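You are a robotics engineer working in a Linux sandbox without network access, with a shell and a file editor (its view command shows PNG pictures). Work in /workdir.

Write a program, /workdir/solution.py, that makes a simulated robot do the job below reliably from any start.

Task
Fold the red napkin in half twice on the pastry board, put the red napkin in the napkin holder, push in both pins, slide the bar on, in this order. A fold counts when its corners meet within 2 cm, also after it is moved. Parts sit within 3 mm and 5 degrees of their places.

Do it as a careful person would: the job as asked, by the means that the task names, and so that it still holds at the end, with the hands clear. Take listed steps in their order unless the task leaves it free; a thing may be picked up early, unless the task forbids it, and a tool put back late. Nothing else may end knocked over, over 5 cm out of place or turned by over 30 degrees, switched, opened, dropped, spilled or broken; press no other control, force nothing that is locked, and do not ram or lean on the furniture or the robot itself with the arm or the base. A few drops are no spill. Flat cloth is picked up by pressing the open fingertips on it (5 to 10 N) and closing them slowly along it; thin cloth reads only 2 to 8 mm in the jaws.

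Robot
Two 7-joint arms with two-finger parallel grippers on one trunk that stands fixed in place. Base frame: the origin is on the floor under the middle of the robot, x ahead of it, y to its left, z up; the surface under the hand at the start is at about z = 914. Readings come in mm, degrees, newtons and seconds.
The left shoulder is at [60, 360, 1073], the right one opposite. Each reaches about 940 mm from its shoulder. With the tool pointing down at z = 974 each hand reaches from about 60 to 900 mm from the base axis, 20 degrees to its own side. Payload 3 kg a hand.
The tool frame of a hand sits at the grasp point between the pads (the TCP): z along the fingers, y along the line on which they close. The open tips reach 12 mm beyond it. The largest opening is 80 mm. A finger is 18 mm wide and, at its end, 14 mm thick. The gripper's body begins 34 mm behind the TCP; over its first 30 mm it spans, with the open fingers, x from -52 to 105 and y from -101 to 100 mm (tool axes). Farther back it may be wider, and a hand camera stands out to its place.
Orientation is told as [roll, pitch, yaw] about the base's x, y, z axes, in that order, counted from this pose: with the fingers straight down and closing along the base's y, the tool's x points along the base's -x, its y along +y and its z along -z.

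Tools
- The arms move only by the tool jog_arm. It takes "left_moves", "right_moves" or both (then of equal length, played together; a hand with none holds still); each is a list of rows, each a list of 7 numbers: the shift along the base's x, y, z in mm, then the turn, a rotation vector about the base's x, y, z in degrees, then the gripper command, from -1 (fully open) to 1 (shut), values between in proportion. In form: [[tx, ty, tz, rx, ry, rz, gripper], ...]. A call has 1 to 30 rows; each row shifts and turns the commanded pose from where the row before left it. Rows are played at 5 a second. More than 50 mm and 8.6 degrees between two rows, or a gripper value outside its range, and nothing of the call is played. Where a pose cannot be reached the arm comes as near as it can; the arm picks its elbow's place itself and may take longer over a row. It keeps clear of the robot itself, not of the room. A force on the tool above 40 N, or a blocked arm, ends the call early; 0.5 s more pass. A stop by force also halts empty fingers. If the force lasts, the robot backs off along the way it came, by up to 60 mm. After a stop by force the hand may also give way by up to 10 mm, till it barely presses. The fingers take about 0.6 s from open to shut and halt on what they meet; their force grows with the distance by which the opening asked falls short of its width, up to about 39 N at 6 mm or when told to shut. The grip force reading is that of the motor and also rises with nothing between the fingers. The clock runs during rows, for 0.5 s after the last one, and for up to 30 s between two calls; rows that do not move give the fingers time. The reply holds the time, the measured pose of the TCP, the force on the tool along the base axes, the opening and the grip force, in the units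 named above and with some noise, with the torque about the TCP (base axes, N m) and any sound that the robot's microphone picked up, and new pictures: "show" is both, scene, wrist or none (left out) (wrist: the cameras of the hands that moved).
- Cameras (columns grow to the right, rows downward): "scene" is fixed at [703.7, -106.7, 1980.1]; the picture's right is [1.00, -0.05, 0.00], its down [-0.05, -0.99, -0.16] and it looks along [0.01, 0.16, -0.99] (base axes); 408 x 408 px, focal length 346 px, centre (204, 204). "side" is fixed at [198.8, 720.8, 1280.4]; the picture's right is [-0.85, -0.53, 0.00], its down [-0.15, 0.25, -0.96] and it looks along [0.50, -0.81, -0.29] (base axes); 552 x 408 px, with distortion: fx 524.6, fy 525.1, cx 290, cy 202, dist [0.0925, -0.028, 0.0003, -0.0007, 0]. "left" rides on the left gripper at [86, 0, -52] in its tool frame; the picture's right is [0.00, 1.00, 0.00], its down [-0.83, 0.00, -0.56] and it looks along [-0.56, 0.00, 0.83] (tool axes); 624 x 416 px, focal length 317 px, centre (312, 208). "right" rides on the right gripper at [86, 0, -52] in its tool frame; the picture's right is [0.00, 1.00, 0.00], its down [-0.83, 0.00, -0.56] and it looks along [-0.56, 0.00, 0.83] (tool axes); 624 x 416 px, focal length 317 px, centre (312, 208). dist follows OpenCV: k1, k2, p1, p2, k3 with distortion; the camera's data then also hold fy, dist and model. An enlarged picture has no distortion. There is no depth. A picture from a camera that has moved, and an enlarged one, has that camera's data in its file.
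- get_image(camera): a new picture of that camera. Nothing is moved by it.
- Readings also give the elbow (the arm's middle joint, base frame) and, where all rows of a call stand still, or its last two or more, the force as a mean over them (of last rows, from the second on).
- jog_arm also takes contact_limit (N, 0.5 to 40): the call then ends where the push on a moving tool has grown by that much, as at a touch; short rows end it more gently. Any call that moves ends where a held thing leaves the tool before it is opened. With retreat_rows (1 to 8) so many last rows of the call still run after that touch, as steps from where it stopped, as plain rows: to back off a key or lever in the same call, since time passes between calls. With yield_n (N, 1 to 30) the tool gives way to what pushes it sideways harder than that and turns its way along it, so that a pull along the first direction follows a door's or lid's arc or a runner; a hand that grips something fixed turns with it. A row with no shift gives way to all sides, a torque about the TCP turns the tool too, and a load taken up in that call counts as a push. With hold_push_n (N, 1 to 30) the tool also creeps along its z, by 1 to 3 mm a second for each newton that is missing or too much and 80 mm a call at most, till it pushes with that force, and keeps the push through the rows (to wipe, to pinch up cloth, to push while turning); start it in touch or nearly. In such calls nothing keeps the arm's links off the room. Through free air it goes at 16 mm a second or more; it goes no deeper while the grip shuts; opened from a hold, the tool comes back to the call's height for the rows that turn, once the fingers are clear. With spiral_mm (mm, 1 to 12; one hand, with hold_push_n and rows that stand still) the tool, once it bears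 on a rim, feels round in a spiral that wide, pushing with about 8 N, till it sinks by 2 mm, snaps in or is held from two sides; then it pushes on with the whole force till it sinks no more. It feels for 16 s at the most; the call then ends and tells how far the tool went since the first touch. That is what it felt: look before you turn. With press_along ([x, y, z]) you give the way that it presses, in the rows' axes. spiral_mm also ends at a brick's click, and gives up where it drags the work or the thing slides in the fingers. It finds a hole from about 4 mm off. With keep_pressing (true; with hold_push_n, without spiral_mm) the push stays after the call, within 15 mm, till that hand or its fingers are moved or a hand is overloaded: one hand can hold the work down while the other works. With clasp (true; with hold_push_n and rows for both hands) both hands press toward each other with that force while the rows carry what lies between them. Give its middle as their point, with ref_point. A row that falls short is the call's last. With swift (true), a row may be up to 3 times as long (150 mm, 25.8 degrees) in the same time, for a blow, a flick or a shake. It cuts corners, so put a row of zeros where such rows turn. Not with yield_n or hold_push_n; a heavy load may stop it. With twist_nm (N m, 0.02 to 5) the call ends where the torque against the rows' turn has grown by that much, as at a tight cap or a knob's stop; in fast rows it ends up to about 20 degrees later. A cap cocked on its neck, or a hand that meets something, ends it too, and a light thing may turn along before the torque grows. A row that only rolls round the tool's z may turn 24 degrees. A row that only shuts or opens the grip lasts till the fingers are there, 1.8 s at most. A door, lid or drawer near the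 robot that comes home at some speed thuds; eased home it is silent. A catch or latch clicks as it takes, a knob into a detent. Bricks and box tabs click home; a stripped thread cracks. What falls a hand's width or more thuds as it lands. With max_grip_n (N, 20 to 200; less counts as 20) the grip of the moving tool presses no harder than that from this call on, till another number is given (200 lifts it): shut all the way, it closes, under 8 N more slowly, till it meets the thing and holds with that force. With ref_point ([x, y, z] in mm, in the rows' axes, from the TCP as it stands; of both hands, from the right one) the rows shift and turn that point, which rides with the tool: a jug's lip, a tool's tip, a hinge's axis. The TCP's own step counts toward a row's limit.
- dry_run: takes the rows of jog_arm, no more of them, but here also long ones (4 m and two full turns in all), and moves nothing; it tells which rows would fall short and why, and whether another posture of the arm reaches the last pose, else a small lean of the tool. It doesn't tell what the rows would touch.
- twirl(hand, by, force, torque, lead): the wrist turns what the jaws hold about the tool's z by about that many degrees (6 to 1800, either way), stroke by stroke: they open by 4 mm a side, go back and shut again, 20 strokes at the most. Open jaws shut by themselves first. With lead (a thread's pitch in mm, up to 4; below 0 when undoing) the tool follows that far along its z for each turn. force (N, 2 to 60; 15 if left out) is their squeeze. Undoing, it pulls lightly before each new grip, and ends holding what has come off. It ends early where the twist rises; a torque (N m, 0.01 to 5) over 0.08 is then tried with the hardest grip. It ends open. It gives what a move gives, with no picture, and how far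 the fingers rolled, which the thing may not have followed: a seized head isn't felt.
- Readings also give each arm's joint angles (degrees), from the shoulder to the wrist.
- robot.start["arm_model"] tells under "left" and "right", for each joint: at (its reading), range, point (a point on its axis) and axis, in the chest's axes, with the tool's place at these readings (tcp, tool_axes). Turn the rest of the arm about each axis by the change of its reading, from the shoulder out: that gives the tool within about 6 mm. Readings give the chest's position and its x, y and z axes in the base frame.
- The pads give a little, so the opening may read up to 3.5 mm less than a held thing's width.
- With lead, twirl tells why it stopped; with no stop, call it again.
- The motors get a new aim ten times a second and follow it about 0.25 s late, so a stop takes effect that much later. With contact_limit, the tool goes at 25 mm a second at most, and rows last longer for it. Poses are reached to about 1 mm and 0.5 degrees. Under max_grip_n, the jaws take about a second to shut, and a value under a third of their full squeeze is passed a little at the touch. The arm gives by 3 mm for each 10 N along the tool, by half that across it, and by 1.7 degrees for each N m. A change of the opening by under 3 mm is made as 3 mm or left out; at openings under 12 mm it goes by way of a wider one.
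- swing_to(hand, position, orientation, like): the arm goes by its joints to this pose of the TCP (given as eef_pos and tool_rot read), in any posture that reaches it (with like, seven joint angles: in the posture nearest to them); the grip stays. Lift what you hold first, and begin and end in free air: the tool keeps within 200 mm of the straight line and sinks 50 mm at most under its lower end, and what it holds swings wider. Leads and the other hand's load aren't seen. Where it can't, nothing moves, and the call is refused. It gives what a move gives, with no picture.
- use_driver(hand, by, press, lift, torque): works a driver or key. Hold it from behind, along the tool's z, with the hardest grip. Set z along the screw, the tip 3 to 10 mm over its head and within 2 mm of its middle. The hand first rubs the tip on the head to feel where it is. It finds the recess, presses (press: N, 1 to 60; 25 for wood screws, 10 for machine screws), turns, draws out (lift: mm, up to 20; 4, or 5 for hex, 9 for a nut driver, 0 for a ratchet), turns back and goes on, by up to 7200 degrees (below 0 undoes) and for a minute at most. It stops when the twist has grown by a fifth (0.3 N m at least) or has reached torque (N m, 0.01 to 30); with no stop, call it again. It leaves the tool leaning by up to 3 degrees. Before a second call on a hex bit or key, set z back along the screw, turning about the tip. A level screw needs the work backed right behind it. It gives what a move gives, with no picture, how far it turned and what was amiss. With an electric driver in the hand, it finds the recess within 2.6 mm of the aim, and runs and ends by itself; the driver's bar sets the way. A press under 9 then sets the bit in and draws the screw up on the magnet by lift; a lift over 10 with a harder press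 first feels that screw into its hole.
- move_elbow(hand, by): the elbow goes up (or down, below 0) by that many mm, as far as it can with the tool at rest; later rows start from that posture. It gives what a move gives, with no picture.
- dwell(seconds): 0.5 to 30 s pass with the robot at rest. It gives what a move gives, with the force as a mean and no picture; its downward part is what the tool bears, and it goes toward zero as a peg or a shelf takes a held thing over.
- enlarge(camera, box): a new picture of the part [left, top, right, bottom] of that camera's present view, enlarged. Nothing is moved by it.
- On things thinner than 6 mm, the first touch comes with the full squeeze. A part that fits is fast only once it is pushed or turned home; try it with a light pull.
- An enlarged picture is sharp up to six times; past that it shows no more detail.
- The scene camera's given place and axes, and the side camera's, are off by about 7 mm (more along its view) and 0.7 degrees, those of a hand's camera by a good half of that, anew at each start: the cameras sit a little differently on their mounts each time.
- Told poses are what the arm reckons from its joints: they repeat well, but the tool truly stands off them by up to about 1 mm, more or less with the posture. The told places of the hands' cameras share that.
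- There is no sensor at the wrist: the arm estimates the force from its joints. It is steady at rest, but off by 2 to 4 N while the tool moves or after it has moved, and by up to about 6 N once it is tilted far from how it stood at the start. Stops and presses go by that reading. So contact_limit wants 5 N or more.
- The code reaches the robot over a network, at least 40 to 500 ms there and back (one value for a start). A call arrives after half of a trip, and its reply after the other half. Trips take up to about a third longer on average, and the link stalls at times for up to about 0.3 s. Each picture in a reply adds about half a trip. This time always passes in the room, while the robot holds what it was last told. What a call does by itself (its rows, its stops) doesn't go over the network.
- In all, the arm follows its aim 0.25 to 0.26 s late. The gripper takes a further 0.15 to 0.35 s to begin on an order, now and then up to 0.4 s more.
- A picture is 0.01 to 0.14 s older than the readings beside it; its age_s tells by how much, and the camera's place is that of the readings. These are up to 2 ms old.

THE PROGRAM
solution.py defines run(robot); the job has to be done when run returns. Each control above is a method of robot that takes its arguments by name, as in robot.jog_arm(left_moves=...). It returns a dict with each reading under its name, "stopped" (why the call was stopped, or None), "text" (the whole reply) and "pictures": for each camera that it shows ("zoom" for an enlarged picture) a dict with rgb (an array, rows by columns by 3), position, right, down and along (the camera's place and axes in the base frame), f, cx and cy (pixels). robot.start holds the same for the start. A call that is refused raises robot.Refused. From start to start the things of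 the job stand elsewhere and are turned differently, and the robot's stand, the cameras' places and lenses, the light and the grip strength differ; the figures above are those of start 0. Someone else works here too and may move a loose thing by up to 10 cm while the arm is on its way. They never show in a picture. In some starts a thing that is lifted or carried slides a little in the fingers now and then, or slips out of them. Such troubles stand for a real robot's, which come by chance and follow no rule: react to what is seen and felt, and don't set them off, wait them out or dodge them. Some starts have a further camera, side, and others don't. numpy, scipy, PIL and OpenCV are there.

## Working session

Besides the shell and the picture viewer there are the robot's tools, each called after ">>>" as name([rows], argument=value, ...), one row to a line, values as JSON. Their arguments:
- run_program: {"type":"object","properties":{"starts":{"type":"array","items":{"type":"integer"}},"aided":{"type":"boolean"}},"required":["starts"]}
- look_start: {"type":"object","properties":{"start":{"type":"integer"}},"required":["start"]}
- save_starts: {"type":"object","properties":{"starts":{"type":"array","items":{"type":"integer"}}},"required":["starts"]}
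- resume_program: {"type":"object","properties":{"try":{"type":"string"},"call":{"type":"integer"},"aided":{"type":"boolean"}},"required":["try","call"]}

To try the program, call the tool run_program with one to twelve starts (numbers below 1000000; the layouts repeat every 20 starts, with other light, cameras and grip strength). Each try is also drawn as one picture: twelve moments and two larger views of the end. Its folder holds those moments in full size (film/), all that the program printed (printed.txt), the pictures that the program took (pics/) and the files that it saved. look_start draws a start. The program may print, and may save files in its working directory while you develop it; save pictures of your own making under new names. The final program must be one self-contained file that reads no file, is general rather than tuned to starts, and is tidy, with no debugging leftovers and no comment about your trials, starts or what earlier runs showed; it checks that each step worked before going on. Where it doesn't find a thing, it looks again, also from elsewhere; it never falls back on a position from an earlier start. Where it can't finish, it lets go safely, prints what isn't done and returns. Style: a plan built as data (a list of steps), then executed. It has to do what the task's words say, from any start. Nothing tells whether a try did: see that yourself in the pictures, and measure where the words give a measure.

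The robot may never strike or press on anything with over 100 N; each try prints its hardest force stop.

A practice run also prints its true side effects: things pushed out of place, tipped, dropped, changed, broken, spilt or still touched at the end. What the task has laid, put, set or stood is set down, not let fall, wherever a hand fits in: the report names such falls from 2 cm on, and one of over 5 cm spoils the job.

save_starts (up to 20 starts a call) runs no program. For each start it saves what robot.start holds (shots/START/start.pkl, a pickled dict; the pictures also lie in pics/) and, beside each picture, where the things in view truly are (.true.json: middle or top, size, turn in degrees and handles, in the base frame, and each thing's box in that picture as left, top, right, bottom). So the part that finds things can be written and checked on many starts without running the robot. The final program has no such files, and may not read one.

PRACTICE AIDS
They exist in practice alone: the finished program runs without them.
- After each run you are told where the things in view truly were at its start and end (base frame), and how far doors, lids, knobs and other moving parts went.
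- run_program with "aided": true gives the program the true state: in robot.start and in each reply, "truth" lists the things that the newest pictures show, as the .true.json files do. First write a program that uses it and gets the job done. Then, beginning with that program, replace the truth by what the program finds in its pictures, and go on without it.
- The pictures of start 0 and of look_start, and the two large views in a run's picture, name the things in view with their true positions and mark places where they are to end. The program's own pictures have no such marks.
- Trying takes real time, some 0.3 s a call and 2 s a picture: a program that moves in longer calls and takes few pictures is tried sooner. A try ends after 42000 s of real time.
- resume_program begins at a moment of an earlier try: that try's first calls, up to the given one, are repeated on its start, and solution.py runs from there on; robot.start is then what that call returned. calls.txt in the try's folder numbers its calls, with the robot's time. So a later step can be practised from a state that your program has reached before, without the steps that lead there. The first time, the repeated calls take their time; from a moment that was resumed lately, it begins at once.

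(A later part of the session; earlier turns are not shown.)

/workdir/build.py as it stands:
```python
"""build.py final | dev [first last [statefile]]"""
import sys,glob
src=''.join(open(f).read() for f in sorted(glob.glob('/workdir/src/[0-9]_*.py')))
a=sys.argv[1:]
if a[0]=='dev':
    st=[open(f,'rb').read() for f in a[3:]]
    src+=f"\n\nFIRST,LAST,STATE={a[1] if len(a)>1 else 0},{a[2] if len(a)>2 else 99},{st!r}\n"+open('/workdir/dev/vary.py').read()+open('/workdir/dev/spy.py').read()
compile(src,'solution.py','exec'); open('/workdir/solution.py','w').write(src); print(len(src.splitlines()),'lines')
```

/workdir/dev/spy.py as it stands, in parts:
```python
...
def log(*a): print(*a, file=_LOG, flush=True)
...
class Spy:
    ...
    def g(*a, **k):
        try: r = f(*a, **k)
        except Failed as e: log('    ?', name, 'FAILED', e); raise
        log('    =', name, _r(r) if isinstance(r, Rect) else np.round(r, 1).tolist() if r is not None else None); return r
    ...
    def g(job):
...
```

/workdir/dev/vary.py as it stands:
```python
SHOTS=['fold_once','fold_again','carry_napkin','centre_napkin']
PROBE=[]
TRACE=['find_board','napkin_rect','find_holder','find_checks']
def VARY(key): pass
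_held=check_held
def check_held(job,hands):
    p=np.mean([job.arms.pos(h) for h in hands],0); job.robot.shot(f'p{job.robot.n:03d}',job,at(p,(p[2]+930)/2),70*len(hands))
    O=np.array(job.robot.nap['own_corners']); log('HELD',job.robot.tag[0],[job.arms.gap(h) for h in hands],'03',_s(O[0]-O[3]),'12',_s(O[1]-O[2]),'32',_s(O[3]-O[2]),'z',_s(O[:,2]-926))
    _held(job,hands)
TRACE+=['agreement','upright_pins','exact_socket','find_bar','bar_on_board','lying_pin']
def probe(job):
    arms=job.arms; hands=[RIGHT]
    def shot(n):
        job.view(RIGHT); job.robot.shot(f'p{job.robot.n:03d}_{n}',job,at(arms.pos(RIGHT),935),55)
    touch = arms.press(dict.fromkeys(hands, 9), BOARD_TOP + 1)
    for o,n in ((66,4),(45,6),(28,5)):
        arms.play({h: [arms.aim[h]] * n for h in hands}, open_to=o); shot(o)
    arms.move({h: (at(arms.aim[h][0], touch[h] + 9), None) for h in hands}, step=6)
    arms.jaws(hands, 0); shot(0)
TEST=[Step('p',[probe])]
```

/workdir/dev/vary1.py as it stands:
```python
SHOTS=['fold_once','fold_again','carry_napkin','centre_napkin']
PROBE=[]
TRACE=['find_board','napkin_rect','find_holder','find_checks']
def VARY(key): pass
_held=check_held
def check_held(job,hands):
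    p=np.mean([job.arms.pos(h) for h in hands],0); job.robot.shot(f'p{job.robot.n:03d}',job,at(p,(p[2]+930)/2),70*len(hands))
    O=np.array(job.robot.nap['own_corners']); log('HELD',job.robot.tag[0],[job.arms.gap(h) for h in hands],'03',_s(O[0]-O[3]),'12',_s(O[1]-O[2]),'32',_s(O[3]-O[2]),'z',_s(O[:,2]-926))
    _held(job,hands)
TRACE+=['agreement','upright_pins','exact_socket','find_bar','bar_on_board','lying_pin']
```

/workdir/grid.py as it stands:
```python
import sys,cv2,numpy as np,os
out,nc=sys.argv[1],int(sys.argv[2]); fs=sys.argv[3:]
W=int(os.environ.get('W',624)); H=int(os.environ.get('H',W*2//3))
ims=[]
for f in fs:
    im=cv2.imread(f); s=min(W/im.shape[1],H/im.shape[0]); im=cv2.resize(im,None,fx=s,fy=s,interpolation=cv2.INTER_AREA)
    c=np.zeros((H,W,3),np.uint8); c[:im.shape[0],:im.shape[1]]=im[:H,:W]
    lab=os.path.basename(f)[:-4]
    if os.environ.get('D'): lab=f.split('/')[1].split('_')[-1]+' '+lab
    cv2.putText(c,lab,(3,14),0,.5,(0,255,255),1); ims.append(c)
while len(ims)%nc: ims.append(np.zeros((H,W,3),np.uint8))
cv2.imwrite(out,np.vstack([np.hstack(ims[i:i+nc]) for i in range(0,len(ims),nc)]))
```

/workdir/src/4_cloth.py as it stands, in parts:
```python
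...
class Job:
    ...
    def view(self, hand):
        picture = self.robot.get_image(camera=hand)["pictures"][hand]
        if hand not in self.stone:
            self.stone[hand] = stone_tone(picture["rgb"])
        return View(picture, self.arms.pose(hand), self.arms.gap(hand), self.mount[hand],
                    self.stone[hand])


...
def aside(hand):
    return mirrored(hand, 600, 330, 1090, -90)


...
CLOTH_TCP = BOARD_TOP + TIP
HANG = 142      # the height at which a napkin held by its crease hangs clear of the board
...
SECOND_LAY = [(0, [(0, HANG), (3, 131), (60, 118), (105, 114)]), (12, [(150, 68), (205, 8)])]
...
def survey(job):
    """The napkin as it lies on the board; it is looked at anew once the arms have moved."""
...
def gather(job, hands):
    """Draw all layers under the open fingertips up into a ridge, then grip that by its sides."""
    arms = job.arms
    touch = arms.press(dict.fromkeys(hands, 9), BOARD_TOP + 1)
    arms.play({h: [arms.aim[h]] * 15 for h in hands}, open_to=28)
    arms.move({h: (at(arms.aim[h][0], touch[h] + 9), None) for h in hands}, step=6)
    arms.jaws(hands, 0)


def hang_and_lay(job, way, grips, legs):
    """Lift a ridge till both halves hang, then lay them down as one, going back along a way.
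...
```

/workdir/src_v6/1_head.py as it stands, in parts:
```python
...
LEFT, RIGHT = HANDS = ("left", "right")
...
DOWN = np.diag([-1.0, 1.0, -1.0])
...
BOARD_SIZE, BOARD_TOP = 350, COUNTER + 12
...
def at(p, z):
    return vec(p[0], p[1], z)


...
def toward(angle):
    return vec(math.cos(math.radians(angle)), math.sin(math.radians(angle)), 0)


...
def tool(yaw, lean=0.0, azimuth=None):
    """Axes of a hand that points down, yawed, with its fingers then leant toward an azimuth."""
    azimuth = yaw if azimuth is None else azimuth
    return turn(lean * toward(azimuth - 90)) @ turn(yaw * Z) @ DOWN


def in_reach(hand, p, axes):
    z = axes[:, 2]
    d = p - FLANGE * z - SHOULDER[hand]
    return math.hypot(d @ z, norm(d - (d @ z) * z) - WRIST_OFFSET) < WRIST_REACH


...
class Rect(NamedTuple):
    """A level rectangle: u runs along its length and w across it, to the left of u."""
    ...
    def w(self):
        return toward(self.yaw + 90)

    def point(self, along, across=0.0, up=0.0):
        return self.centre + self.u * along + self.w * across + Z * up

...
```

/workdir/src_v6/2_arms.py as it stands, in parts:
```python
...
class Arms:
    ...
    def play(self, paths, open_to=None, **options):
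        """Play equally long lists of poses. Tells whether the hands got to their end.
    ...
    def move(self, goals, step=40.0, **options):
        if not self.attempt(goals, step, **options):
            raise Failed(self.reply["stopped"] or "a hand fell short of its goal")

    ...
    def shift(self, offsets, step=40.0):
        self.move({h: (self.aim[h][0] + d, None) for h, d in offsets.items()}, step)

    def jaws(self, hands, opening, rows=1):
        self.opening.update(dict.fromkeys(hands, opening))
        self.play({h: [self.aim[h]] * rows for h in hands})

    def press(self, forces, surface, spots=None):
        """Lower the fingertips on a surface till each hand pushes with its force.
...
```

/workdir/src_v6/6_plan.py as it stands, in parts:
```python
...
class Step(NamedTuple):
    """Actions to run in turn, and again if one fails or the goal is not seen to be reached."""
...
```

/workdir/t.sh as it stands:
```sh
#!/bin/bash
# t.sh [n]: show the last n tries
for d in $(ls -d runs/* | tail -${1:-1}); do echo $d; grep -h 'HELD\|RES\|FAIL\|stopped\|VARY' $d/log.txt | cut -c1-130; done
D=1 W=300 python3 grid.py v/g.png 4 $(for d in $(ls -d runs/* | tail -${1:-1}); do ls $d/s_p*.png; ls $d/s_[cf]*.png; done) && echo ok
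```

>>> resume_program(try="041_start42", call=36, aided=true)

```text
start 42: the program ran to its end; ended at 74 s after 17 calls; force stops 0; side effects: check napkin is still touched; picture: runs/042_start42/film.png
truly, at the start (base frame, mm): red napkin middle [750.0, 35.0, 927.0], its own corners [[593.0, 166.0, 915.0], [612.0, -114.0, 927.0], [908.0, -101.0, 927.0], [887.0, 192.0, 926.0]], 97% lying open; pastry board top [792.0, 6.0, 926.0], turned -91.0 degrees; napkin holder top [690.0, -300.0, 922.0], turned 0.0 degrees; weight bar middle [701.0, 310.0, 923.0], turned 5.0 degrees; brass pin middle [705.0, 397.0, 946.0], turned -71.0 degrees; brass pin middle [752.0, 413.0, 946.0], turned -71.0 degrees; napkin holder middle [690.0, -300.0, 927.0], turned 0.0 degrees; pastry board middle [792.0, 6.0, 920.0], turned -91.0 degrees; bottle stopper middle [661.0, 253.0, 924.0], turned -174.0 degrees; cutlery drawer middle [736.0, -255.0, 786.0], slid to 0.0 (shut 0.0, open 380.0)
truly, at the end (base frame, mm): red napkin middle [696.0, 15.0, 930.0], its own corners [[766.0, 134.0, 927.0], [763.0, -104.0, 927.0], [768.0, -104.0, 927.0], [769.0, 134.0, 928.0]], 42% lying open; pastry board top [792.0, 6.0, 926.0], turned -91.0 degrees; napkin holder top [690.0, -300.0, 922.0], turned 0.0 degrees; weight bar middle [701.0, 310.0, 923.0], turned 5.0 degrees; brass pin middle [705.0, 397.0, 946.0], turned -71.0 degrees; brass pin middle [752.0, 413.0, 946.0], turned -71.0 degrees; pastry board middle [792.0, 6.0, 920.0], turned -91.0 degrees; bottle stopper middle [661.0, 253.0, 924.0], turned -174.0 degrees; pin block middle [728.0, 405.0, 924.0], turned 19.0 degrees; towel drawer middle [737.0, 172.0, 787.0], slid to 0.0 (shut 0.0, open 380.0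); napkin holder middle [690.0, -300.0, 927.0], turned 0.0 degrees; cutlery drawer middle [736.0, -255.0, 786.0], slid to 0.0 (shut 0.0, open 380.0); wrap drawer middle [740.0, 527.0, 789.0], slid to 0.0 (shut 0.0, open 380.0); tea towel middle [960.0, 501.0, 917.0], its own corners [[793.0, 615.0, 915.0], [795.0, 611.0, 917.0], [802.0, 612.0, 918.0], [807.0, 612.0, 920.0]], 27% lying open
truly, parts that move: cutlery drawer slides from 0 (shut) to 380 (open) mm: 0 at the start, 0 to 0 on the way, 0 at the end; towel drawer slides from 0 (shut) to 380 (open) mm: 0 at the start, 0 to 0 on the way, 0 at the end; wrap drawer slides from 0 (shut) to 380 (open) mm: 0 at the start, 0 to 0 on the way, 0 at the end
Done.
```

```bash
cd /workdir && d=$(ls -d runs/* | tail -1); grep '#' $d/log.txt | cut -c1-100; W=380 python3 grid.py v/g.png 4 $d/v*.png $d/s_p*.png && echo ok
```

```text
  #1 t=56.5/8 | r 694.8,15.6,944.7 r-0,0,-1 F0.3,-0.1,-0.4 g79.9  
  #2 t=57.9/13 | r 695,15.6,939.2 r-0,0,-1 F-0.3,-1.4,6 g79.9  
  #3 t=59.0/17 | r 694.8,15.6,939.2 r-0,0,-1 F1.7,-0.8,7.4 g79.9  
  #4 t=61.4/39 | r 694.9,15.8,939.2 r-0,0,-1 F1,-0.5,7.3 g65.3  
  #7 t=65.1/48 | r 695,15.6,939.2 r-0,-0,-1 F1.4,-0.1,7.5 g44.2  
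  #10 t=68.6/45 | r 694.8,15.5,939.2 r0,-0,-1 F1.1,-0.2,7.4 g28.1  
  #13 t=71.1/23 | r 694.7,15.7,947 r-0,0,-1 F-0.4,0,-0.8 g28.1  
  #14 t=72.5/8 | r 694.6,15.6,947 r-0,0,-1 F-0.7,0,0 g2.6  
ok
```

View /workdir/v/g.png

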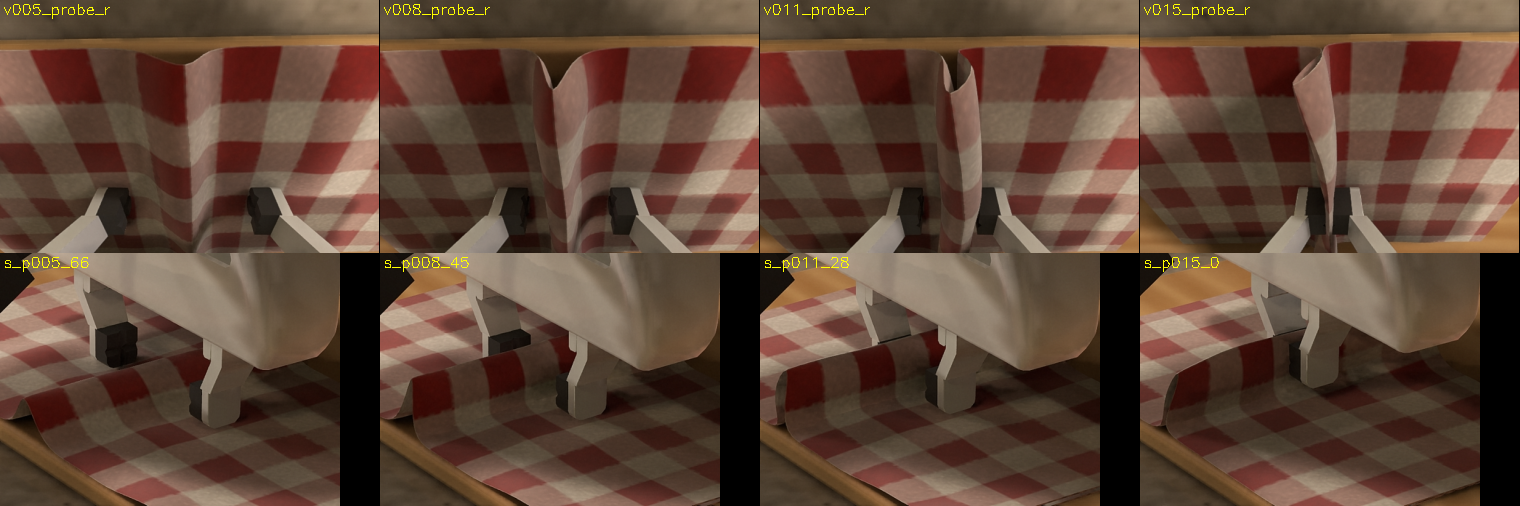

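```bash
cd /workdir && sed -i 's/\[arms.aim\[h\]\] \* 15 for h in hands}, open_to=28/[arms.aim[h]] * 12 for h in hands}, open_to=40/' src/4_cloth.py && cp dev/vary1.py dev/vary.py && echo "TEST=[Step('p',[fold_again])]" >> dev/vary.py && python3 build.py dev 0 9 runs/041_start42/state_35.pkl
```

```text
1354 lines
```

>>> resume_program(try="041_start42", call=36, aided=true)

```text
start 42: the program ran to its end; ended at 91 s after 21 calls; force stops 0; side effects: none; picture: runs/043_start42/film.png
truly, at the start (base frame, mm): red napkin middle [750.0, 35.0, 927.0], its own corners [[593.0, 166.0, 915.0], [612.0, -114.0, 927.0], [908.0, -101.0, 927.0], [887.0, 192.0, 926.0]], 97% lying open; pastry board top [792.0, 6.0, 926.0], turned -91.0 degrees; napkin holder top [690.0, -300.0, 922.0], turned 0.0 degrees; weight bar middle [701.0, 310.0, 923.0], turned 5.0 degrees; brass pin middle [705.0, 397.0, 946.0], turned -71.0 degrees; brass pin middle [752.0, 413.0, 946.0], turned -71.0 degrees; napkin holder middle [690.0, -300.0, 927.0], turned 0.0 degrees; pastry board middle [792.0, 6.0, 920.0], turned -91.0 degrees; bottle stopper middle [661.0, 253.0, 924.0], turned -174.0 degrees; cutlery drawer middle [736.0, -255.0, 786.0], slid to 0.0 (shut 0.0, open 380.0)
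truly, at the end (base frame, mm): red napkin middle [704.0, -74.0, 929.0], its own corners [[754.0, 12.0, 929.0], [739.0, -2.0, 927.0], [769.0, -2.0, 927.0], [760.0, 10.0, 929.0]], 26% lying open; pastry board top [792.0, 6.0, 926.0], turned -91.0 degrees; napkin holder top [690.0, -300.0, 922.0], turned 0.0 degrees; weight bar middle [701.0, 310.0, 923.0], turned 5.0 degrees; brass pin middle [705.0, 397.0, 946.0], turned -71.0 degrees; brass pin middle [752.0, 413.0, 946.0], turned -71.0 degrees; napkin holder middle [690.0, -300.0, 927.0], turned 0.0 degrees; pastry board middle [792.0, 6.0, 920.0], turned -91.0 degrees; bottle stopper middle [661.0, 253.0, 924.0], turned -174.0 degrees; pin block middle [728.0, 405.0, 924.0], turned 19.0 degrees; cutlery drawer middle [736.0, -255.0, 786.0], slid to 0.0 (shut 0.0, open 380.0); towel drawer middle [737.0, 172.0, 787.0], slid to 0.0 (shut 0.0, open 380.0); wrap drawer middle [740.0, 527.0, 789.0], slid to 0.0 (shut 0.0, open 380.0); tea towel middle [960.0, 501.0, 917.0], its own corners [[793.0, 615.0, 915.0], [795.0, 611.0, 917.0], [802.0, 612.0, 918.0], [807.0, 612.0, 920.0]], 27% lying open
truly, parts that move: cutlery drawer slides from 0 (shut) to 380 (open) mm: 0 at the start, 0 to 0 on the way, 0 at the end; towel drawer slides from 0 (shut) to 380 (open) mm: 0 at the start, 0 to 0 on the way, 0 at the end; wrap drawer slides from 0 (shut) to 380 (open) mm: 0 at the start, 0 to 0 on the way, 0 at the end
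Done.
```

```bash
cd /workdir && ./t.sh; sed -n '/FAIL/,$p' runs/041_start71/log.txt | grep -v 'view\|pastry\|T red\|T napkin' | head -75 | cut -c1-125;  grep -B12 -m1 FAIL runs/041_start71/log.txt | cut -c1-130
```

```text
runs/043_start42
HELD f [2.6] 03 -3,-2,0 12 -7,-11,0 32 -3,66,0 z 1,1,1,1
HELD f [2.6] 03 -6,4,0 12 -30,7,0 32 -5,14,0 z 1,1,1,1
HELD f [3.3] 03 -5,3,0 12 -30,0,0 32 -9,11,2 z 3,1,1,3
RES fold_again spread 30 -15,14,2 -30,0,0 0,0,0 -9,12,2
ok
FAIL insert_pin Failed('stopped in row 5 (right hand): the held thing left the tool; the commanded pose is now the measured o
  #145 t=232.9/4 | l 599.9,329.6,1090.3 r0,0,-90 F1.4,-0.5,0.4 g61.8  
  #146 t=234.0/3 | l 599.9,329.6,1090.3 r0,0,-90 F1.3,-0.4,0.4 g61.8  
  #147 t=235.4/3 | r 606.1,-108.6,1001 r0,-0,90 F0.5,0.3,-1.5 g30.0  
  #148 t=236.5/2 | r 606.1,-108.8,1039.8 r0,-0,90 F-0.5,-1,-0.1 g30.0  
ACT pin_stands
  #149 t=238.7/6 | l 599.7,329.6,1090.4 r0,0,-90 F1.4,-1.1,1.1 g61.8 | r 688.9,-345.4,1095.9 r0,-0,90 F0.7,0.2,1.3 g80.0  
      T brass pin 605,-61,930 y-28.0 t90; 806,-300,950 y-105.0 t0; 
    = find_holder [688.5,-300.5 yaw -0.2 210x210]
    = upright_pins [[804.9, -299.8, 940.0]]
GOAL pin_stands False [682,-291 yaw 2.0 137x129]
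ACT fetch_pin
  #151 t=241.6/6 | l 700,129.7,1131.6 r0,0,-90 F0.9,-0.6,-0.5 g79.6 | r 699.7,-130.2,1130.9 r0,-0,90 F-1.1,-2.5,1.6 g80.0  
    = find_board [734.6,24.5 yaw 1.9 350x350]
    = upright_pins []
    = upright_pins []
  #154 t=246.1/9 | l 599.9,328.4,1090 r0,0,-90 F0.4,-0.4,0.5 g79.6 | r 606.4,-108.7,1060.1 r0,-0,90 F0,-1,-0.1 g80.0  
  #155 t=247.2/3 | r 571.7,-109.1,1060.2 r-0,0,90 F0.8,0.1,1.1 g80.0  
  #157 t=249.1/4 | r 641.4,-109.1,1059.7 r0,0,90 F-2.8,-1,-1.6 g80.0  
    = lying_pin [603.7,-60.6 yaw 62.5 56x8]
  #159 t=252.1/7 | r 604.3,-60.6,1004.2 r0,-0,153 F-0.7,-2.2,-0.1 g68.0  
  #160 t=253.3/3 | r 604,-60.9,966.8 r0,-0,152 F-2,0.3,-0.4 g68.0  
  #161 t=254.4/2 | r 604,-61,967 r-0,0,152 F-1.5,-0.4,-1 g68.0  
  #162 t=255.4/2 | r 603,-60.2,966 r0,0,153 F0.4,-0.5,-0.7 g68.0  
  #163 t=256.5/2 | r 604.2,-60.8,967.2 r0,-0,152 F-2.5,-0.2,-0.6 g68.0  
  #164 t=259.9/7 | r 604.1,-59.8,938.2 r0,-0,152 F-0.5,-0.3,0.6 g68.0 {'contact_limit': 7} stopped in row 13 (right hand): th
   >> stopped in row 13 (right hand): the force on the tool changed by as much as was asked; the commanded pose now lies on t
  #165 t=261.0/3 | r 603.6,-60.8,938.3 r0,-0,152 F-1.2,-0.3,-1.1 g68.0  
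  #166 t=263.0/7 | r 603.5,-60.6,938.5 r0,-0,152 F-0.7,-1.4,0.3 g55.3  
  #167 t=264.3/4 | r 603.7,-60.6,960 r0,-0,152 F-0.1,-0.7,-1.7 g55.3  
  #168 t=266.7/10 | r 629.3,20.5,960 r-0,0,92 F-0.7,-0.4,-0.6 g55.3  
  #169 t=267.9/5 | r 629.2,20.8,946.5 r-0,0,92 F-0.3,0.6,-0.3 g55.3  
  #170 t=270.3/9 | r 629.7,20.9,938 r0,0,92 F-1.3,-1.3,-0.4 g55.3 {'contact_limit': 8} stopped in row 8 (right hand): the for
   >> stopped in row 8 (right hand): the force on the tool changed by as much as was asked; the commanded pose now lies on th
  #171 t=271.7/5 | r 629.8,21,938.1 r-0,0,92 F-1.2,-1.3,0.4 g65.4  
  #172 t=273.2/3 | r 629.9,20.1,982.8 r-0,0,92 F-2.2,-1.4,-2.2 g65.4  
  #173 t=276.0/6 | l 700.5,128.7,1130.2 r0,0,-90 F-0.1,0.7,0.5 g79.6 | r 699.7,-129.7,1130.8 r-0,-0,90 F-1,-0.8,-0.6 g80.0  
      T brass pin 630,20,930 y-88.0 t90; 806,-300,950 y-105.0 t0; 
    = find_board [734.7,24.3 yaw 1.9 350x350]
    = upright_pins []
    = upright_pins []
  #176 t=280.2/7 | l 630,21.3,1060.1 r0,0,-90 F0.3,-1.3,-0.1 g79.6 | r 600.4,-329.3,1089.7 r-0,-0,90 F-1.2,-1.4,0.9 g80.0  
  #177 t=281.4/3 | l 594.6,21.7,1060.3 r0,0,-90 F0.8,0.2,1.4 g79.6  
  #179 t=283.2/4 | l 665.2,21.6,1060.4 r-0,0,-90 F-0.2,-0.1,1.2 g79.6  
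    = lying_pin [628.7,18.6 yaw 3.1 56x8]
  #181 t=286.9/9 | l 650.2,20.2,1001.9 r0,-12,-177 F1.1,-0.7,0.6 g28.5  
  #182 t=288.1/4 | l 650.5,20.1,966.1 r0,-12,-177 F0.2,-0.8,1.1 g28.5  
  #183 t=291.4/8 | l 651.2,20,939.8 r0,-12,-177 F1,-1.2,1.5 g28.5 {'contact_limit': 7} stopped in row 12 (left hand): the for
   >> stopped in row 12 (left hand): the force on the tool changed by as much as was asked; the commanded pose now lies on th
  #184 t=292.4/3 | l 651.2,20,939.8 r0,-12,-177 F0.9,-1.3,1.2 g28.5  
  #185 t=294.2/6 | l 651.2,20.1,940.1 r0,-12,-177 F0.9,-1.5,0.6 g6.7  
  #186 t=295.4/5 | l 651.1,20.1,955.9 r0,-12,-177 F0.6,-0.5,-0.5 g6.7  
  #187 t=296.7/5 | l 582.7,59.7,955.2 r0,-12,180 F1.2,-0.7,0.8 g6.7  
  #188 t=298.8/8 | l 583.1,59.6,983.7 r-0,33,-180 F0.3,-0.7,-0.1 g6.7  
  #189 t=300.8/11 | l 582.9,60,988.5 r-1,78,179 F2,-0.3,3.5 g6.7  
  #190 t=301.9/3 | l 583.6,59.2,987.4 r0,78,-180 F1.2,-0.2,4 g6.7  
  #191 t=305.8/15 | l 583.1,58.5,975.4 r0,78,-179 F0.8,-0.6,6.6 g6.7 {'contact_limit': 6} stopped in row 16 (left hand): the 
   >> stopped in row 16 (left hand): the force on the tool changed by as much as was asked; the commanded pose now lies on th
  #192 t=307.3/5 | l 583.2,58.5,975.3 r0,78,-180 F0.9,-0.5,6.5 g31.7  
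  #193 t=309.6/6 | l 559.4,59.6,1046 r0,78,-180 F1.9,-0.4,3.8 g31.7  
  #194 t=312.6/5 | l 583.4,58.9,1055.7 r0,0,180 F-0.1,0.1,0.5 g31.7  
  #195 t=315.6/6 | l 583.8,59.9,1055.4 r0,0,-90 F1.8,-1.1,-0.5 g31.7  
  #196 t=318.5/5 | l 700.1,129.3,1129.8 r0,0,-90 F-0.1,-0.3,-0.1 g80.0 | r 700,-131.8,1130.7 r-0,-0,90 F-1,0.6,0.4 g80.0  
      T brass pin 594,58,954 y-14.0 t180; 806,-300,950 y-105.0 t0; 
    = find_board [734,24.5 yaw 2.0 350x350]
    = upright_pins [[594.2, 58.8, 926.0]]
ACT insert_pin
  #199 t=322.7/8 | l 600.5,329.1,1089.6 r0,0,-90 F0.9,-1.1,1.1 g80.0 | r 629.7,-80.7,1040.4 r-0,-0,90 F-0.7,-1.3,-0.7 g80.0  
  #200 t=324.2/4 | r 629.4,18.9,1013.9 r-0,0,90 F-1.1,-1.1,-0.9 g31.9  
    = upright_pins []
FAIL insert_pin Failed('the pin is not where it should be') 
  #202 t=326.5/4 | l 600.4,330,1089.4 r0,0,-90 F0.5,-1.2,1.1 g80.0  
  #203 t=327.6/2 | l 600.4,329.9,1089.3 r0,0,-90 F0.6,-1.2,1.1 g80.0  
  #204 t=329.8/4 | r 628.8,20.3,1013.9 r-0,-0,90 F-0.1,-1.5,-0.5 g61.9  
  #205 t=330.9/2 | r 628.7,19.6,1039.7 r0,-0,90 F-0.1,-0.5,-1.4 g61.9  
      T pin block 621,397,924 y-19.0 t0; 
    view v136_insert_pin_r
    = upright_pins [[628.7, 17.5, 926.0]]
  #137 t=221.7/3 | r 628.5,17.4,998.4 r0,0,90 F-1.7,-0.4,0.8 g31.7  
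  #138 t=222.7/2 | r 628.4,17.2,998.8 r-0,-0,90 F-2.5,-0.4,-0.3 g31.7  
  #139 t=223.9/3 | r 629,18.4,998.8 r0,0,90 F-1.4,-2.1,-1 g31.7  
  #140 t=225.0/3 | r 628.4,17.2,999.6 r0,-0,90 F-1.3,-1.4,-0.5 g31.7  
  #141 t=227.0/5 | r 628.8,17.3,971.3 r0,-0,90 F-1.8,0,-0.7 g31.7 {'contact_limit': 10} 
  #142 t=228.5/5 | r 628.8,17.3,971 r0,-0,90 F-1.7,0,-0.8 g7.8  
  #143 t=229.7/5 | r 628.5,16.8,993.3 r0,-0,90 F-0.8,-1.8,-2.8 g7.8  
  #144 t=231.5/6 | r 605.9,-108.4,1000.8 r0,-0,90 F0.5,0.1,-1.2 g0.0  stopped in row 5 (right hand): the held thing left the tool;
   >> stopped in row 5 (right hand): the held thing left the tool; the commanded pose is now the measured one
FAIL insert_pin Failed('stopped in row 5 (right hand): the held thing left the tool; the commanded pose is now the measured one') 
```

View /workdir/v/g.png

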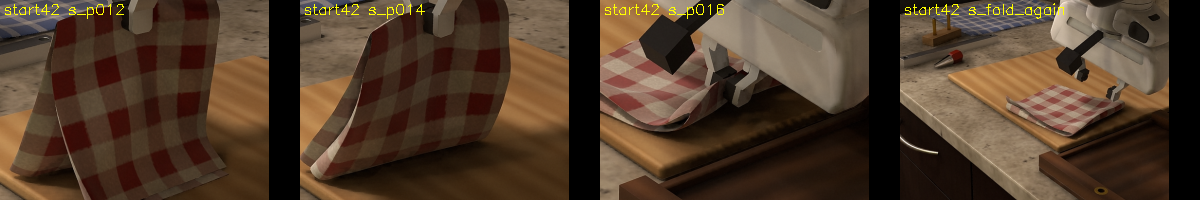

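```bash
cd /workdir && grep -n 'FAIL\|T brass\|ACT\|lying_pin\|upright_pins \[\[' runs/041_start37/log.txt | sed -n '/near/,$p;1,0p' >/dev/null; sed -n '/STEP put in the near/,$p' runs/041_start37/log.txt | grep 'FAIL\|T brass\|ACT [fi]\|lying_pin\|left the tool' | grep -v '>>' | cut -c1-105 | head -50
```

```text
ACT fetch_pin
  #317 t=394.0/3 | l 652.4,403.8,993.3 r0,0,-90 F-0.8,-0.8,0.2 g0.0  stopped in row 3 (left hand): the he
FAIL fetch_pin Failed('stopped in row 3 (left hand): the held thing left the tool; the commanded pose is 
      T brass pin 805,-302,950 y-75.0 t0; 652,402,946 y-75.0 t0; 
ACT fetch_pin
    ? lying_pin FAILED no pin lies in view
    ? lying_pin FAILED no pin lies in view
    ? lying_pin FAILED no pin lies in view
    ? lying_pin FAILED no pin lies in view
    ? lying_pin FAILED no pin lies in view
    ? lying_pin FAILED no pin lies in view
    ? lying_pin FAILED no pin lies in view
    ? lying_pin FAILED no pin lies in view
    ? lying_pin FAILED no pin lies in view
    ? lying_pin FAILED no pin lies in view
    ? lying_pin FAILED no pin lies in view
    ? lying_pin FAILED no pin lies in view
    ? lying_pin FAILED no pin lies in view
  #403 t=493.1/2 | l 637,15.7,991.3 r-0,-0,-91 F-1.7,0.7,2.3 g0.0  stopped in row 1 (left hand): the held
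FAIL fetch_pin Failed('stopped in row 1 (left hand): the held thing left the tool; the commanded pose is 
      T brass pin 805,-302,950 y-75.0 t0; 636,-15,930 y0.0 t90; 
ACT fetch_pin
ACT insert_pin
FAIL insert_pin Failed('the pin is not where it should be') 
ACT fetch_pin
ACT insert_pin
FAIL insert_pin Failed('the pin is not where it should be') 
ACT fetch_pin
ACT insert_pin
FAIL insert_pin Failed('the pin is not where it should be') 
ACT fetch_pin
ACT insert_pin
FAIL insert_pin Failed('the pin is not where it should be') 
```

```bash
cd /workdir && cat > dev/f2.py <<'E'
def fold_again(job):
    survey(job)
    arms, board, napkin = job.arms, job.board, job.napkin
    end = at(board.point(-80, -135), CLOTH_TCP)
    ways = [Rect(end + 205 * toward(yaw), yaw) for yaw in board.yaw + np.arange(90, 115)]
    way = next((w for w in ways if in_reach(RIGHT, w.point(0, 0, HANG), DOWN)), ways[-1])
    arms.opening[RIGHT]=Q.get('wide',80)
    arms.move({RIGHT: (napkin.point(Q.get('dx',0), 0, 45), tool(napkin.yaw)), LEFT: aside(LEFT)})
    touch = arms.press({RIGHT:9}, BOARD_TOP + 1)[RIGHT]
    arms.play({RIGHT: [arms.aim[RIGHT]] * 12}, open_to=Q.get('to',40))
    arms.move({RIGHT: (at(arms.aim[RIGHT][0], touch + Q.get('rise',9)), None)}, step=6)
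    arms.jaws([RIGHT], 0); job.view(RIGHT)
    arms.shift({RIGHT: 50 * Z}, step=12); job.view(RIGHT)
    arms.shift({RIGHT: 60 * Z}, step=12); job.view(RIGHT)
    hang_and_lay(job, way, {RIGHT: (0, tool(way.yaw - 90))}, Q.get('lay',[(0,[(0,HANG)])]+SECOND_LAY))
TEST=[Step('p',[fold_again])]
E
cat > f2.sh <<'E'
#!/bin/bash
(cat dev/vary1.py; echo "Q=dict($1)"; cat dev/f2.py) > dev/vary.py; python3 build.py dev 0 9 ${2:-runs/041_start42/state_35.pkl}
E
cat > t2.sh <<'E'
#!/bin/bash
for d in $(ls -d runs/* | tail -${1:-1}); do echo $d; grep -h 'HELD\|RES\|FAIL\|stopped\|VARY' $d/log.txt | cut -c1-130; done
W=250 python3 grid.py v/g.png 6 $(for d in $(ls -d runs/* | tail -${1:-1}); do ls $d/v*.png | tail -3; ls $d/s_p*.png | head -3; done) && echo ok
E
chmod +x f2.sh t2.sh; ./f2.sh "to=36,rise=2"
```

```text
1370 lines
```

>>> resume_program(try="041_start42", call=36, aided=true)

```text
start 42: the program ran to its end; ended at 97 s after 26 calls; force stops 0; side effects: none; picture: runs/044_start42/film.png
truly, at the start (base frame, mm): red napkin middle [750.0, 35.0, 927.0], its own corners [[593.0, 166.0, 915.0], [612.0, -114.0, 927.0], [908.0, -101.0, 927.0], [887.0, 192.0, 926.0]], 97% lying open; pastry board top [792.0, 6.0, 926.0], turned -91.0 degrees; napkin holder top [690.0, -300.0, 922.0], turned 0.0 degrees; weight bar middle [701.0, 310.0, 923.0], turned 5.0 degrees; brass pin middle [705.0, 397.0, 946.0], turned -71.0 degrees; brass pin middle [752.0, 413.0, 946.0], turned -71.0 degrees; napkin holder middle [690.0, -300.0, 927.0], turned 0.0 degrees; pastry board middle [792.0, 6.0, 920.0], turned -91.0 degrees; bottle stopper middle [661.0, 253.0, 924.0], turned -174.0 degrees; cutlery drawer middle [736.0, -255.0, 786.0], slid to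 0.0 (shut 0.0, open 380.0)
truly, at the end (base frame, mm): red napkin middle [708.0, -80.0, 929.0], its own corners [[766.0, 3.0, 929.0], [763.0, -1.0, 928.0], [770.0, -5.0, 927.0], [767.0, 4.0, 930.0]], 26% lying open; pastry board top [792.0, 6.0, 926.0], turned -91.0 degrees; napkin holder top [690.0, -300.0, 922.0], turned 0.0 degrees; weight bar middle [701.0, 310.0, 923.0], turned 5.0 degrees; brass pin middle [705.0, 397.0, 946.0], turned -71.0 degrees; brass pin middle [752.0, 413.0, 946.0], turned -71.0 degrees; napkin holder middle [690.0, -300.0, 927.0], turned 0.0 degrees; pastry board middle [792.0, 6.0, 920.0], turned -91.0 degrees; bottle stopper middle [661.0, 253.0, 924.0], turned -174.0 degrees; pin block middle [728.0, 405.0, 924.0], turned 19.0 degrees; cutlery drawer middle [736.0, -255.0, 786.0], slid to 0.0 (shut 0.0, open 380.0); towel drawer middle [737.0, 172.0, 787.0], slid to 0.0 (shut 0.0, open 380.0); wrap drawer middle [740.0, 527.0, 789.0], slid to 0.0 (shut 0.0, open 380.0); tea towel middle [960.0, 501.0, 917.0], its own corners [[793.0, 615.0, 915.0], [795.0, 611.0, 917.0], [802.0, 612.0, 918.0], [807.0, 612.0, 920.0]], 27% lying open
truly, parts that move: cutlery drawer slides from 0 (shut) to 380 (open) mm: 0 at the start, 0 to 0 on the way, 0 at the end; towel drawer slides from 0 (shut) to 380 (open) mm: 0 at the start, 0 to 0 on the way, 0 at the end; wrap drawer slides from 0 (shut) to 380 (open) mm: 0 at the start, 0 to 0 on the way, 0 at the end
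Done.
```

```bash
cd /workdir && ./f2.sh "to=40,rise=9,dx=12"
```

```text
1370 lines
```

>>> resume_program(try="041_start42", call=36, aided=true)

```text
start 42: the program ran to its end; ended at 94 s after 26 calls; force stops 0; side effects: none; picture: runs/045_start42/film.png
truly, at the start (base frame, mm): red napkin middle [750.0, 35.0, 927.0], its own corners [[593.0, 166.0, 915.0], [612.0, -114.0, 927.0], [908.0, -101.0, 927.0], [887.0, 192.0, 926.0]], 97% lying open; pastry board top [792.0, 6.0, 926.0], turned -91.0 degrees; napkin holder top [690.0, -300.0, 922.0], turned 0.0 degrees; weight bar middle [701.0, 310.0, 923.0], turned 5.0 degrees; brass pin middle [705.0, 397.0, 946.0], turned -71.0 degrees; brass pin middle [752.0, 413.0, 946.0], turned -71.0 degrees; napkin holder middle [690.0, -300.0, 927.0], turned 0.0 degrees; pastry board middle [792.0, 6.0, 920.0], turned -91.0 degrees; bottle stopper middle [661.0, 253.0, 924.0], turned -174.0 degrees; cutlery drawer middle [736.0, -255.0, 786.0], slid to 0.0 (shut 0.0, open 380.0)
truly, at the end (base frame, mm): red napkin middle [697.0, -79.0, 928.0], its own corners [[759.0, 1.0, 929.0], [756.0, -2.0, 928.0], [761.0, -3.0, 927.0], [759.0, 2.0, 930.0]], 26% lying open; pastry board top [792.0, 6.0, 926.0], turned -91.0 degrees; napkin holder top [690.0, -300.0, 922.0], turned 0.0 degrees; weight bar middle [701.0, 310.0, 923.0], turned 5.0 degrees; brass pin middle [705.0, 397.0, 946.0], turned -71.0 degrees; brass pin middle [752.0, 413.0, 946.0], turned -71.0 degrees; napkin holder middle [690.0, -300.0, 927.0], turned 0.0 degrees; pastry board middle [792.0, 6.0, 920.0], turned -91.0 degrees; bottle stopper middle [661.0, 253.0, 924.0], turned -174.0 degrees; pin block middle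 [728.0, 405.0, 924.0], turned 19.0 degrees; cutlery drawer middle [736.0, -255.0, 786.0], slid to 0.0 (shut 0.0, open 380.0); towel drawer middle [737.0, 172.0, 787.0], slid to 0.0 (shut 0.0, open 380.0); wrap drawer middle [740.0, 527.0, 789.0], slid to 0.0 (shut 0.0, open 380.0); tea towel middle [960.0, 501.0, 917.0], its own corners [[793.0, 615.0, 915.0], [795.0, 611.0, 917.0], [802.0, 612.0, 918.0], [807.0, 612.0, 920.0]], 27% lying open
truly, parts that move: cutlery drawer slides from 0 (shut) to 380 (open) mm: 0 at the start, 0 to 0 on the way, 0 at the end; towel drawer slides from 0 (shut) to 380 (open) mm: 0 at the start, 0 to 0 on the way, 0 at the end; wrap drawer slides from 0 (shut) to 380 (open) mm: 0 at the start, 0 to 0 on the way, 0 at the end
Done.
```

```bash
cd /workdir && ./t2.sh 2
```

```text
runs/044_start42
HELD f [3.0] 03 -2,-1,0 12 -3,13,0 32 0,65,0 z 1,1,1,1
HELD f [3.0] 03 -5,-11,-2 12 -7,9,-2 32 0,24,-1 z 18,19,21,20
HELD f [3.0] 03 -2,-2,0 12 -7,4,0 32 -2,9,0 z 1,1,1,1
HELD f [3.0] 03 0,-1,-1 12 -6,4,1 32 -3,9,3 z 3,2,1,4
RES fold_again spread 10 -4,8,2 -7,4,1 0,0,0 -3,9,3
runs/045_start42
HELD f [3.0] 03 -2,-1,0 12 -4,10,0 32 0,51,0 z 1,1,1,1
HELD f [3.0] 03 -3,-3,-2 12 -7,-1,-3 32 -3,9,-2 z 15,16,19,17
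HELD f [3.0] 03 -1,-4,0 12 -6,4,0 32 -2,10,0 z 1,1,1,1
HELD f [3.0] 03 0,-3,-1 12 -7,4,1 32 -4,8,3 z 3,2,1,4
RES fold_again spread 6 -2,4,2 -5,1,1 0,0,0 -2,5,3
ok
```

View /workdir/v/g.png

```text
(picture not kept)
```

```bash
cd /workdir && for s in 37 46; do grep -B3 -A0 'left the tool' runs/041_start$s/log.txt | grep '#' | cut -c1-118; grep -A12 'FAIL.*left the tool' runs/041_start$s/log.txt | grep 'T brass\|T pin'; done; grep -h -B1 -A1 'g7\.[0-9]  $' runs/041_start40/log.txt | grep '| l' | head -4 | cut -c1-100
```

```text
  #85 t=111.3/2 | l 607.5,384.3,991.1 r-0,-0,-90 F-1.7,0.4,1.1 g32.3  
  #86 t=113.2/4 | l 607.8,384.4,963.2 r-0,-0,-90 F-0.5,0,2.2 g32.3 {'contact_limit': 10} 
  #87 t=114.5/3 | l 607.8,384.4,963.1 r-0,-0,-90 F-0.1,0.1,2.2 g7.9  
  #88 t=116.0/4 | l 607.4,384.3,992.8 r-0,-0,-90 F-1.3,0.5,-0.8 g0.0  stopped in row 3 (left hand): the held thing lef
  #170 t=206.3/3 | l 607.2,385,990.8 r0,0,-90 F-0.8,-0.3,1.4 g32.2  
  #171 t=208.2/5 | l 606.7,384.4,962.8 r0,0,-90 F-2.5,-0.5,1.2 g32.2 {'contact_limit': 10} 
  #172 t=209.5/5 | l 606.7,384.4,962.9 r0,0,-90 F-2.9,0.3,1.1 g7.8  
  #173 t=210.8/6 | l 606.5,384.5,993 r0,0,-90 F-0.9,-0.4,0.6 g0.0  stopped in row 3 (left hand): the held thing left t
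  #266 t=329.6/5 | r 636.2,15.7,969.6 r-0,0,90 F0.1,-0.7,0.4 g31.7 {'contact_limit': 10} 
  #267 t=331.1/5 | r 636.6,15.7,970.3 r-0,0,90 F-0.5,-0.9,0.2 g7.7  
  #268 t=332.2/4 | r 637.3,15.9,994.5 r-0,0,90 F1.6,0.6,4.3 g2.4  
  #269 t=332.9/2 | r 640,10.2,994.2 r-0,0,90 F1.2,0,3.2 g0.0  stopped in row 1 (right hand): the held thing left the t
  #314 t=389.2/2 | l 652.8,404.1,991 r-0,-0,-90 F-1.6,0.9,1.7 g31.8  
  #315 t=391.1/3 | l 652.8,404,962.9 r-0,-0,-90 F-0.9,-0.9,1.4 g31.8 {'contact_limit': 10} 
  #316 t=392.6/3 | l 652.8,403.8,962.9 r0,0,-90 F-1,-0.2,2.2 g7.9  
  #317 t=394.0/3 | l 652.4,403.8,993.3 r0,0,-90 F-0.8,-0.8,0.2 g0.0  stopped in row 3 (left hand): the held thing left
  #400 t=488.0/7 | l 652.5,404.9,963.1 r-0,0,-90 F-0.8,0.4,1 g7.7  
  #401 t=489.2/8 | l 652,404.7,993.1 r-0,0,-90 F-2,-0.5,-0.6 g7.7  
  #402 t=492.6/20 | l 636.2,15.9,993.3 r-0,-0,-91 F-1.1,-0.7,0.6 g0.0  
  #403 t=493.1/2 | l 637,15.7,991.3 r-0,-0,-91 F-1.7,0.7,2.3 g0.0  stopped in row 1 (left hand): the held thing left t
ACT pin_stands
      T brass pin 607,382,946 y-80.0 t0; 654,402,946 y-66.0 t0; 
ACT pin_stands
      T brass pin 607,382,946 y-75.0 t0; 653,402,946 y-66.0 t0; 
      T pin block 630,392,924 y24.0 t0; 
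ACT pin_stands
      T brass pin 637,14,954 y-75.0 t0; 653,402,946 y-66.0 t0; 
ACT pin_stands
      T brass pin 805,-302,950 y-75.0 t0; 652,402,946 y-75.0 t0; 
ACT pin_stands
      T brass pin 805,-302,950 y-75.0 t0; 636,-15,930 y0.0 t90; 
  #127 t=175.0/2 | l 744.8,354,991.2 r0,0,-90 F1.4,1.2,-0.2 g32.5  
  #128 t=176.9/5 | l 745.4,354.1,962.6 r0,0,-90 F-0.3,0.6,1.1 g32.5 {'contact_limit': 10} 
  #129 t=178.2/4 | l 745.4,354.1,962.5 r0,0,-90 F-0.2,0.9,0.9 g8.0  
  #130 t=179.6/6 | l 744.9,353.9,993.5 r0,0,-90 F0.7,0.8,-2.7 g0.0  stopped in row 3 (left hand): the held thing left 
  #211 t=274.2/3 | l 744.1,354,990.9 r-0,-0,-90 F0.7,0,-0.9 g31.8  
  #212 t=276.2/5 | l 744,354,962.4 r-0,-0,-90 F0.9,0.9,-0.1 g31.8 {'contact_limit': 10} 
  #213 t=277.5/5 | l 744,354,962.5 r-0,-0,-90 F1.1,0.7,0.2 g7.8  
  #214 t=278.8/6 | l 744,353.9,992.9 r-0,-0,-90 F0.1,1.7,-1.9 g0.0  stopped in row 3 (left hand): the held thing left 
ACT pin_stands
      T brass pin 806,-350,950 y-53.0 t0; 745,354,946 y-42.0 t0; 
      T pin block 725,340,924 y33.0 t0; 
ACT pin_stands
      T brass pin 806,-350,950 y-53.0 t0; 744,354,946 y-45.0 t0; 
      T pin block 724,340,924 y33.0 t0; 
```

```bash
cd /workdir && for d in runs/015* runs/041*; do echo -n "${d:5} "; grep -h "'contact_limit': 8" $d/log.txt | awk '{split($5,a,","); printf "%s ",a[3]}'; echo -n " | "; grep -h "'contact_limit': 7" $d/log.txt | awk '{split($5,a,","); printf "%s%s ",a[3],($11=="stopped"?"*":"")}';  echo -n " | "; grep -h "'contact_limit': 9" $d/log.txt | awk '{split($5,a,","); printf "%s%s ",a[3],($11=="stopped"?"*":"")}'; echo -n " spirals "; grep -c "spiral_mm" $d/log.txt; done; cat runs/015*/printed.txt | cut -c1-100
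```

```text
015_start22 971 971.4 940.2  | 985.5* 983* 968.4  | 954.7  spirals 1
015_start23  | 943.7*  |  spirals 0
015_start25 970.8 970.9 940.4  | 968.5 970  | 955.5*  spirals 0
015_start26 970.4 971.4 940.9  | 968.8 969.3  | 992.6*  spirals 1
015_start28 971.2 971 938.8 941.2 940.9 941.2 941.2 941.2  | 969.3 968.9  |  spirals 0
015_start31  | 941.9*  |  spirals 0
041_start33 970.8 971.5 939.7  | 969.6 969.6  | 954.5*  spirals 0
041_start37 970.8  | 969.8  |  spirals 0
041_start40 969.8 971.4 939.6  | 969.1 969.2  | 955.3*  spirals 0
041_start42 970.8 970 939.5  | 969.4 969.6  | 992.2*  spirals 1
041_start46 970.5 970.7 942.9  | 969.6 969.9  | 957.2*  spirals 0
041_start48 970.1 970.3 939.6  | 969.1 968.8  | 954.3*  spirals 0
041_start52 970.7 971 939.1  | 969.6 968.9  | 954.9  spirals 0
041_start56 971.1 970.8 941.2  | 969 969  | 954.5  spirals 0
041_start60 970.7 971.3 942.8  | 968.8 983.3*  | 953.9  spirals 1
041_start62 970.8 970.8 940  | 968.8 970  | 955.4*  spirals 0
041_start67 970.2 970.7 938.7  | 968.6 969.5  | 954.4  spirals 0
041_start71 969.9 970.7 938  | 968.8 938.2* 939.8*  |  spirals 0
put in the far pin: the pin does not enter its socket
Done.
fold the napkin in half again: the napkin's corner is not where it was
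fold the napkin in half again: the right hand holds nothing
fold the napkin in half again: the lower layer stays behind
Not done: fold the napkin in half again; put the napkin in the holder; centre the napkin in the hold
put in the near pin: stopped in row 1 (right hand): the held thing left the tool; the commanded pose
slide the bar on: stopped in row 3 (left hand): the held thing left the tool; the commanded pose is 
Done.
Done.
slide the bar on: the fingers do not get round the bar
slide the bar on: the napkin holder's sockets are not in view
slide the bar on: the napkin holder's sockets are not in view
slide the bar on: the napkin holder's sockets are not in view
slide the bar on: the napkin holder's sockets are not in view
slide the bar on: the napkin holder's sockets are not in view
Not done: slide the bar on; take the hands away
fold the napkin in half again: the right hand holds nothing
fold the napkin in half again: the lower layer stays behind
fold the napkin in half again: the napkin does not lie folded in half
Not done: fold the napkin in half again; put the napkin in the holder; centre the napkin in the hold
```

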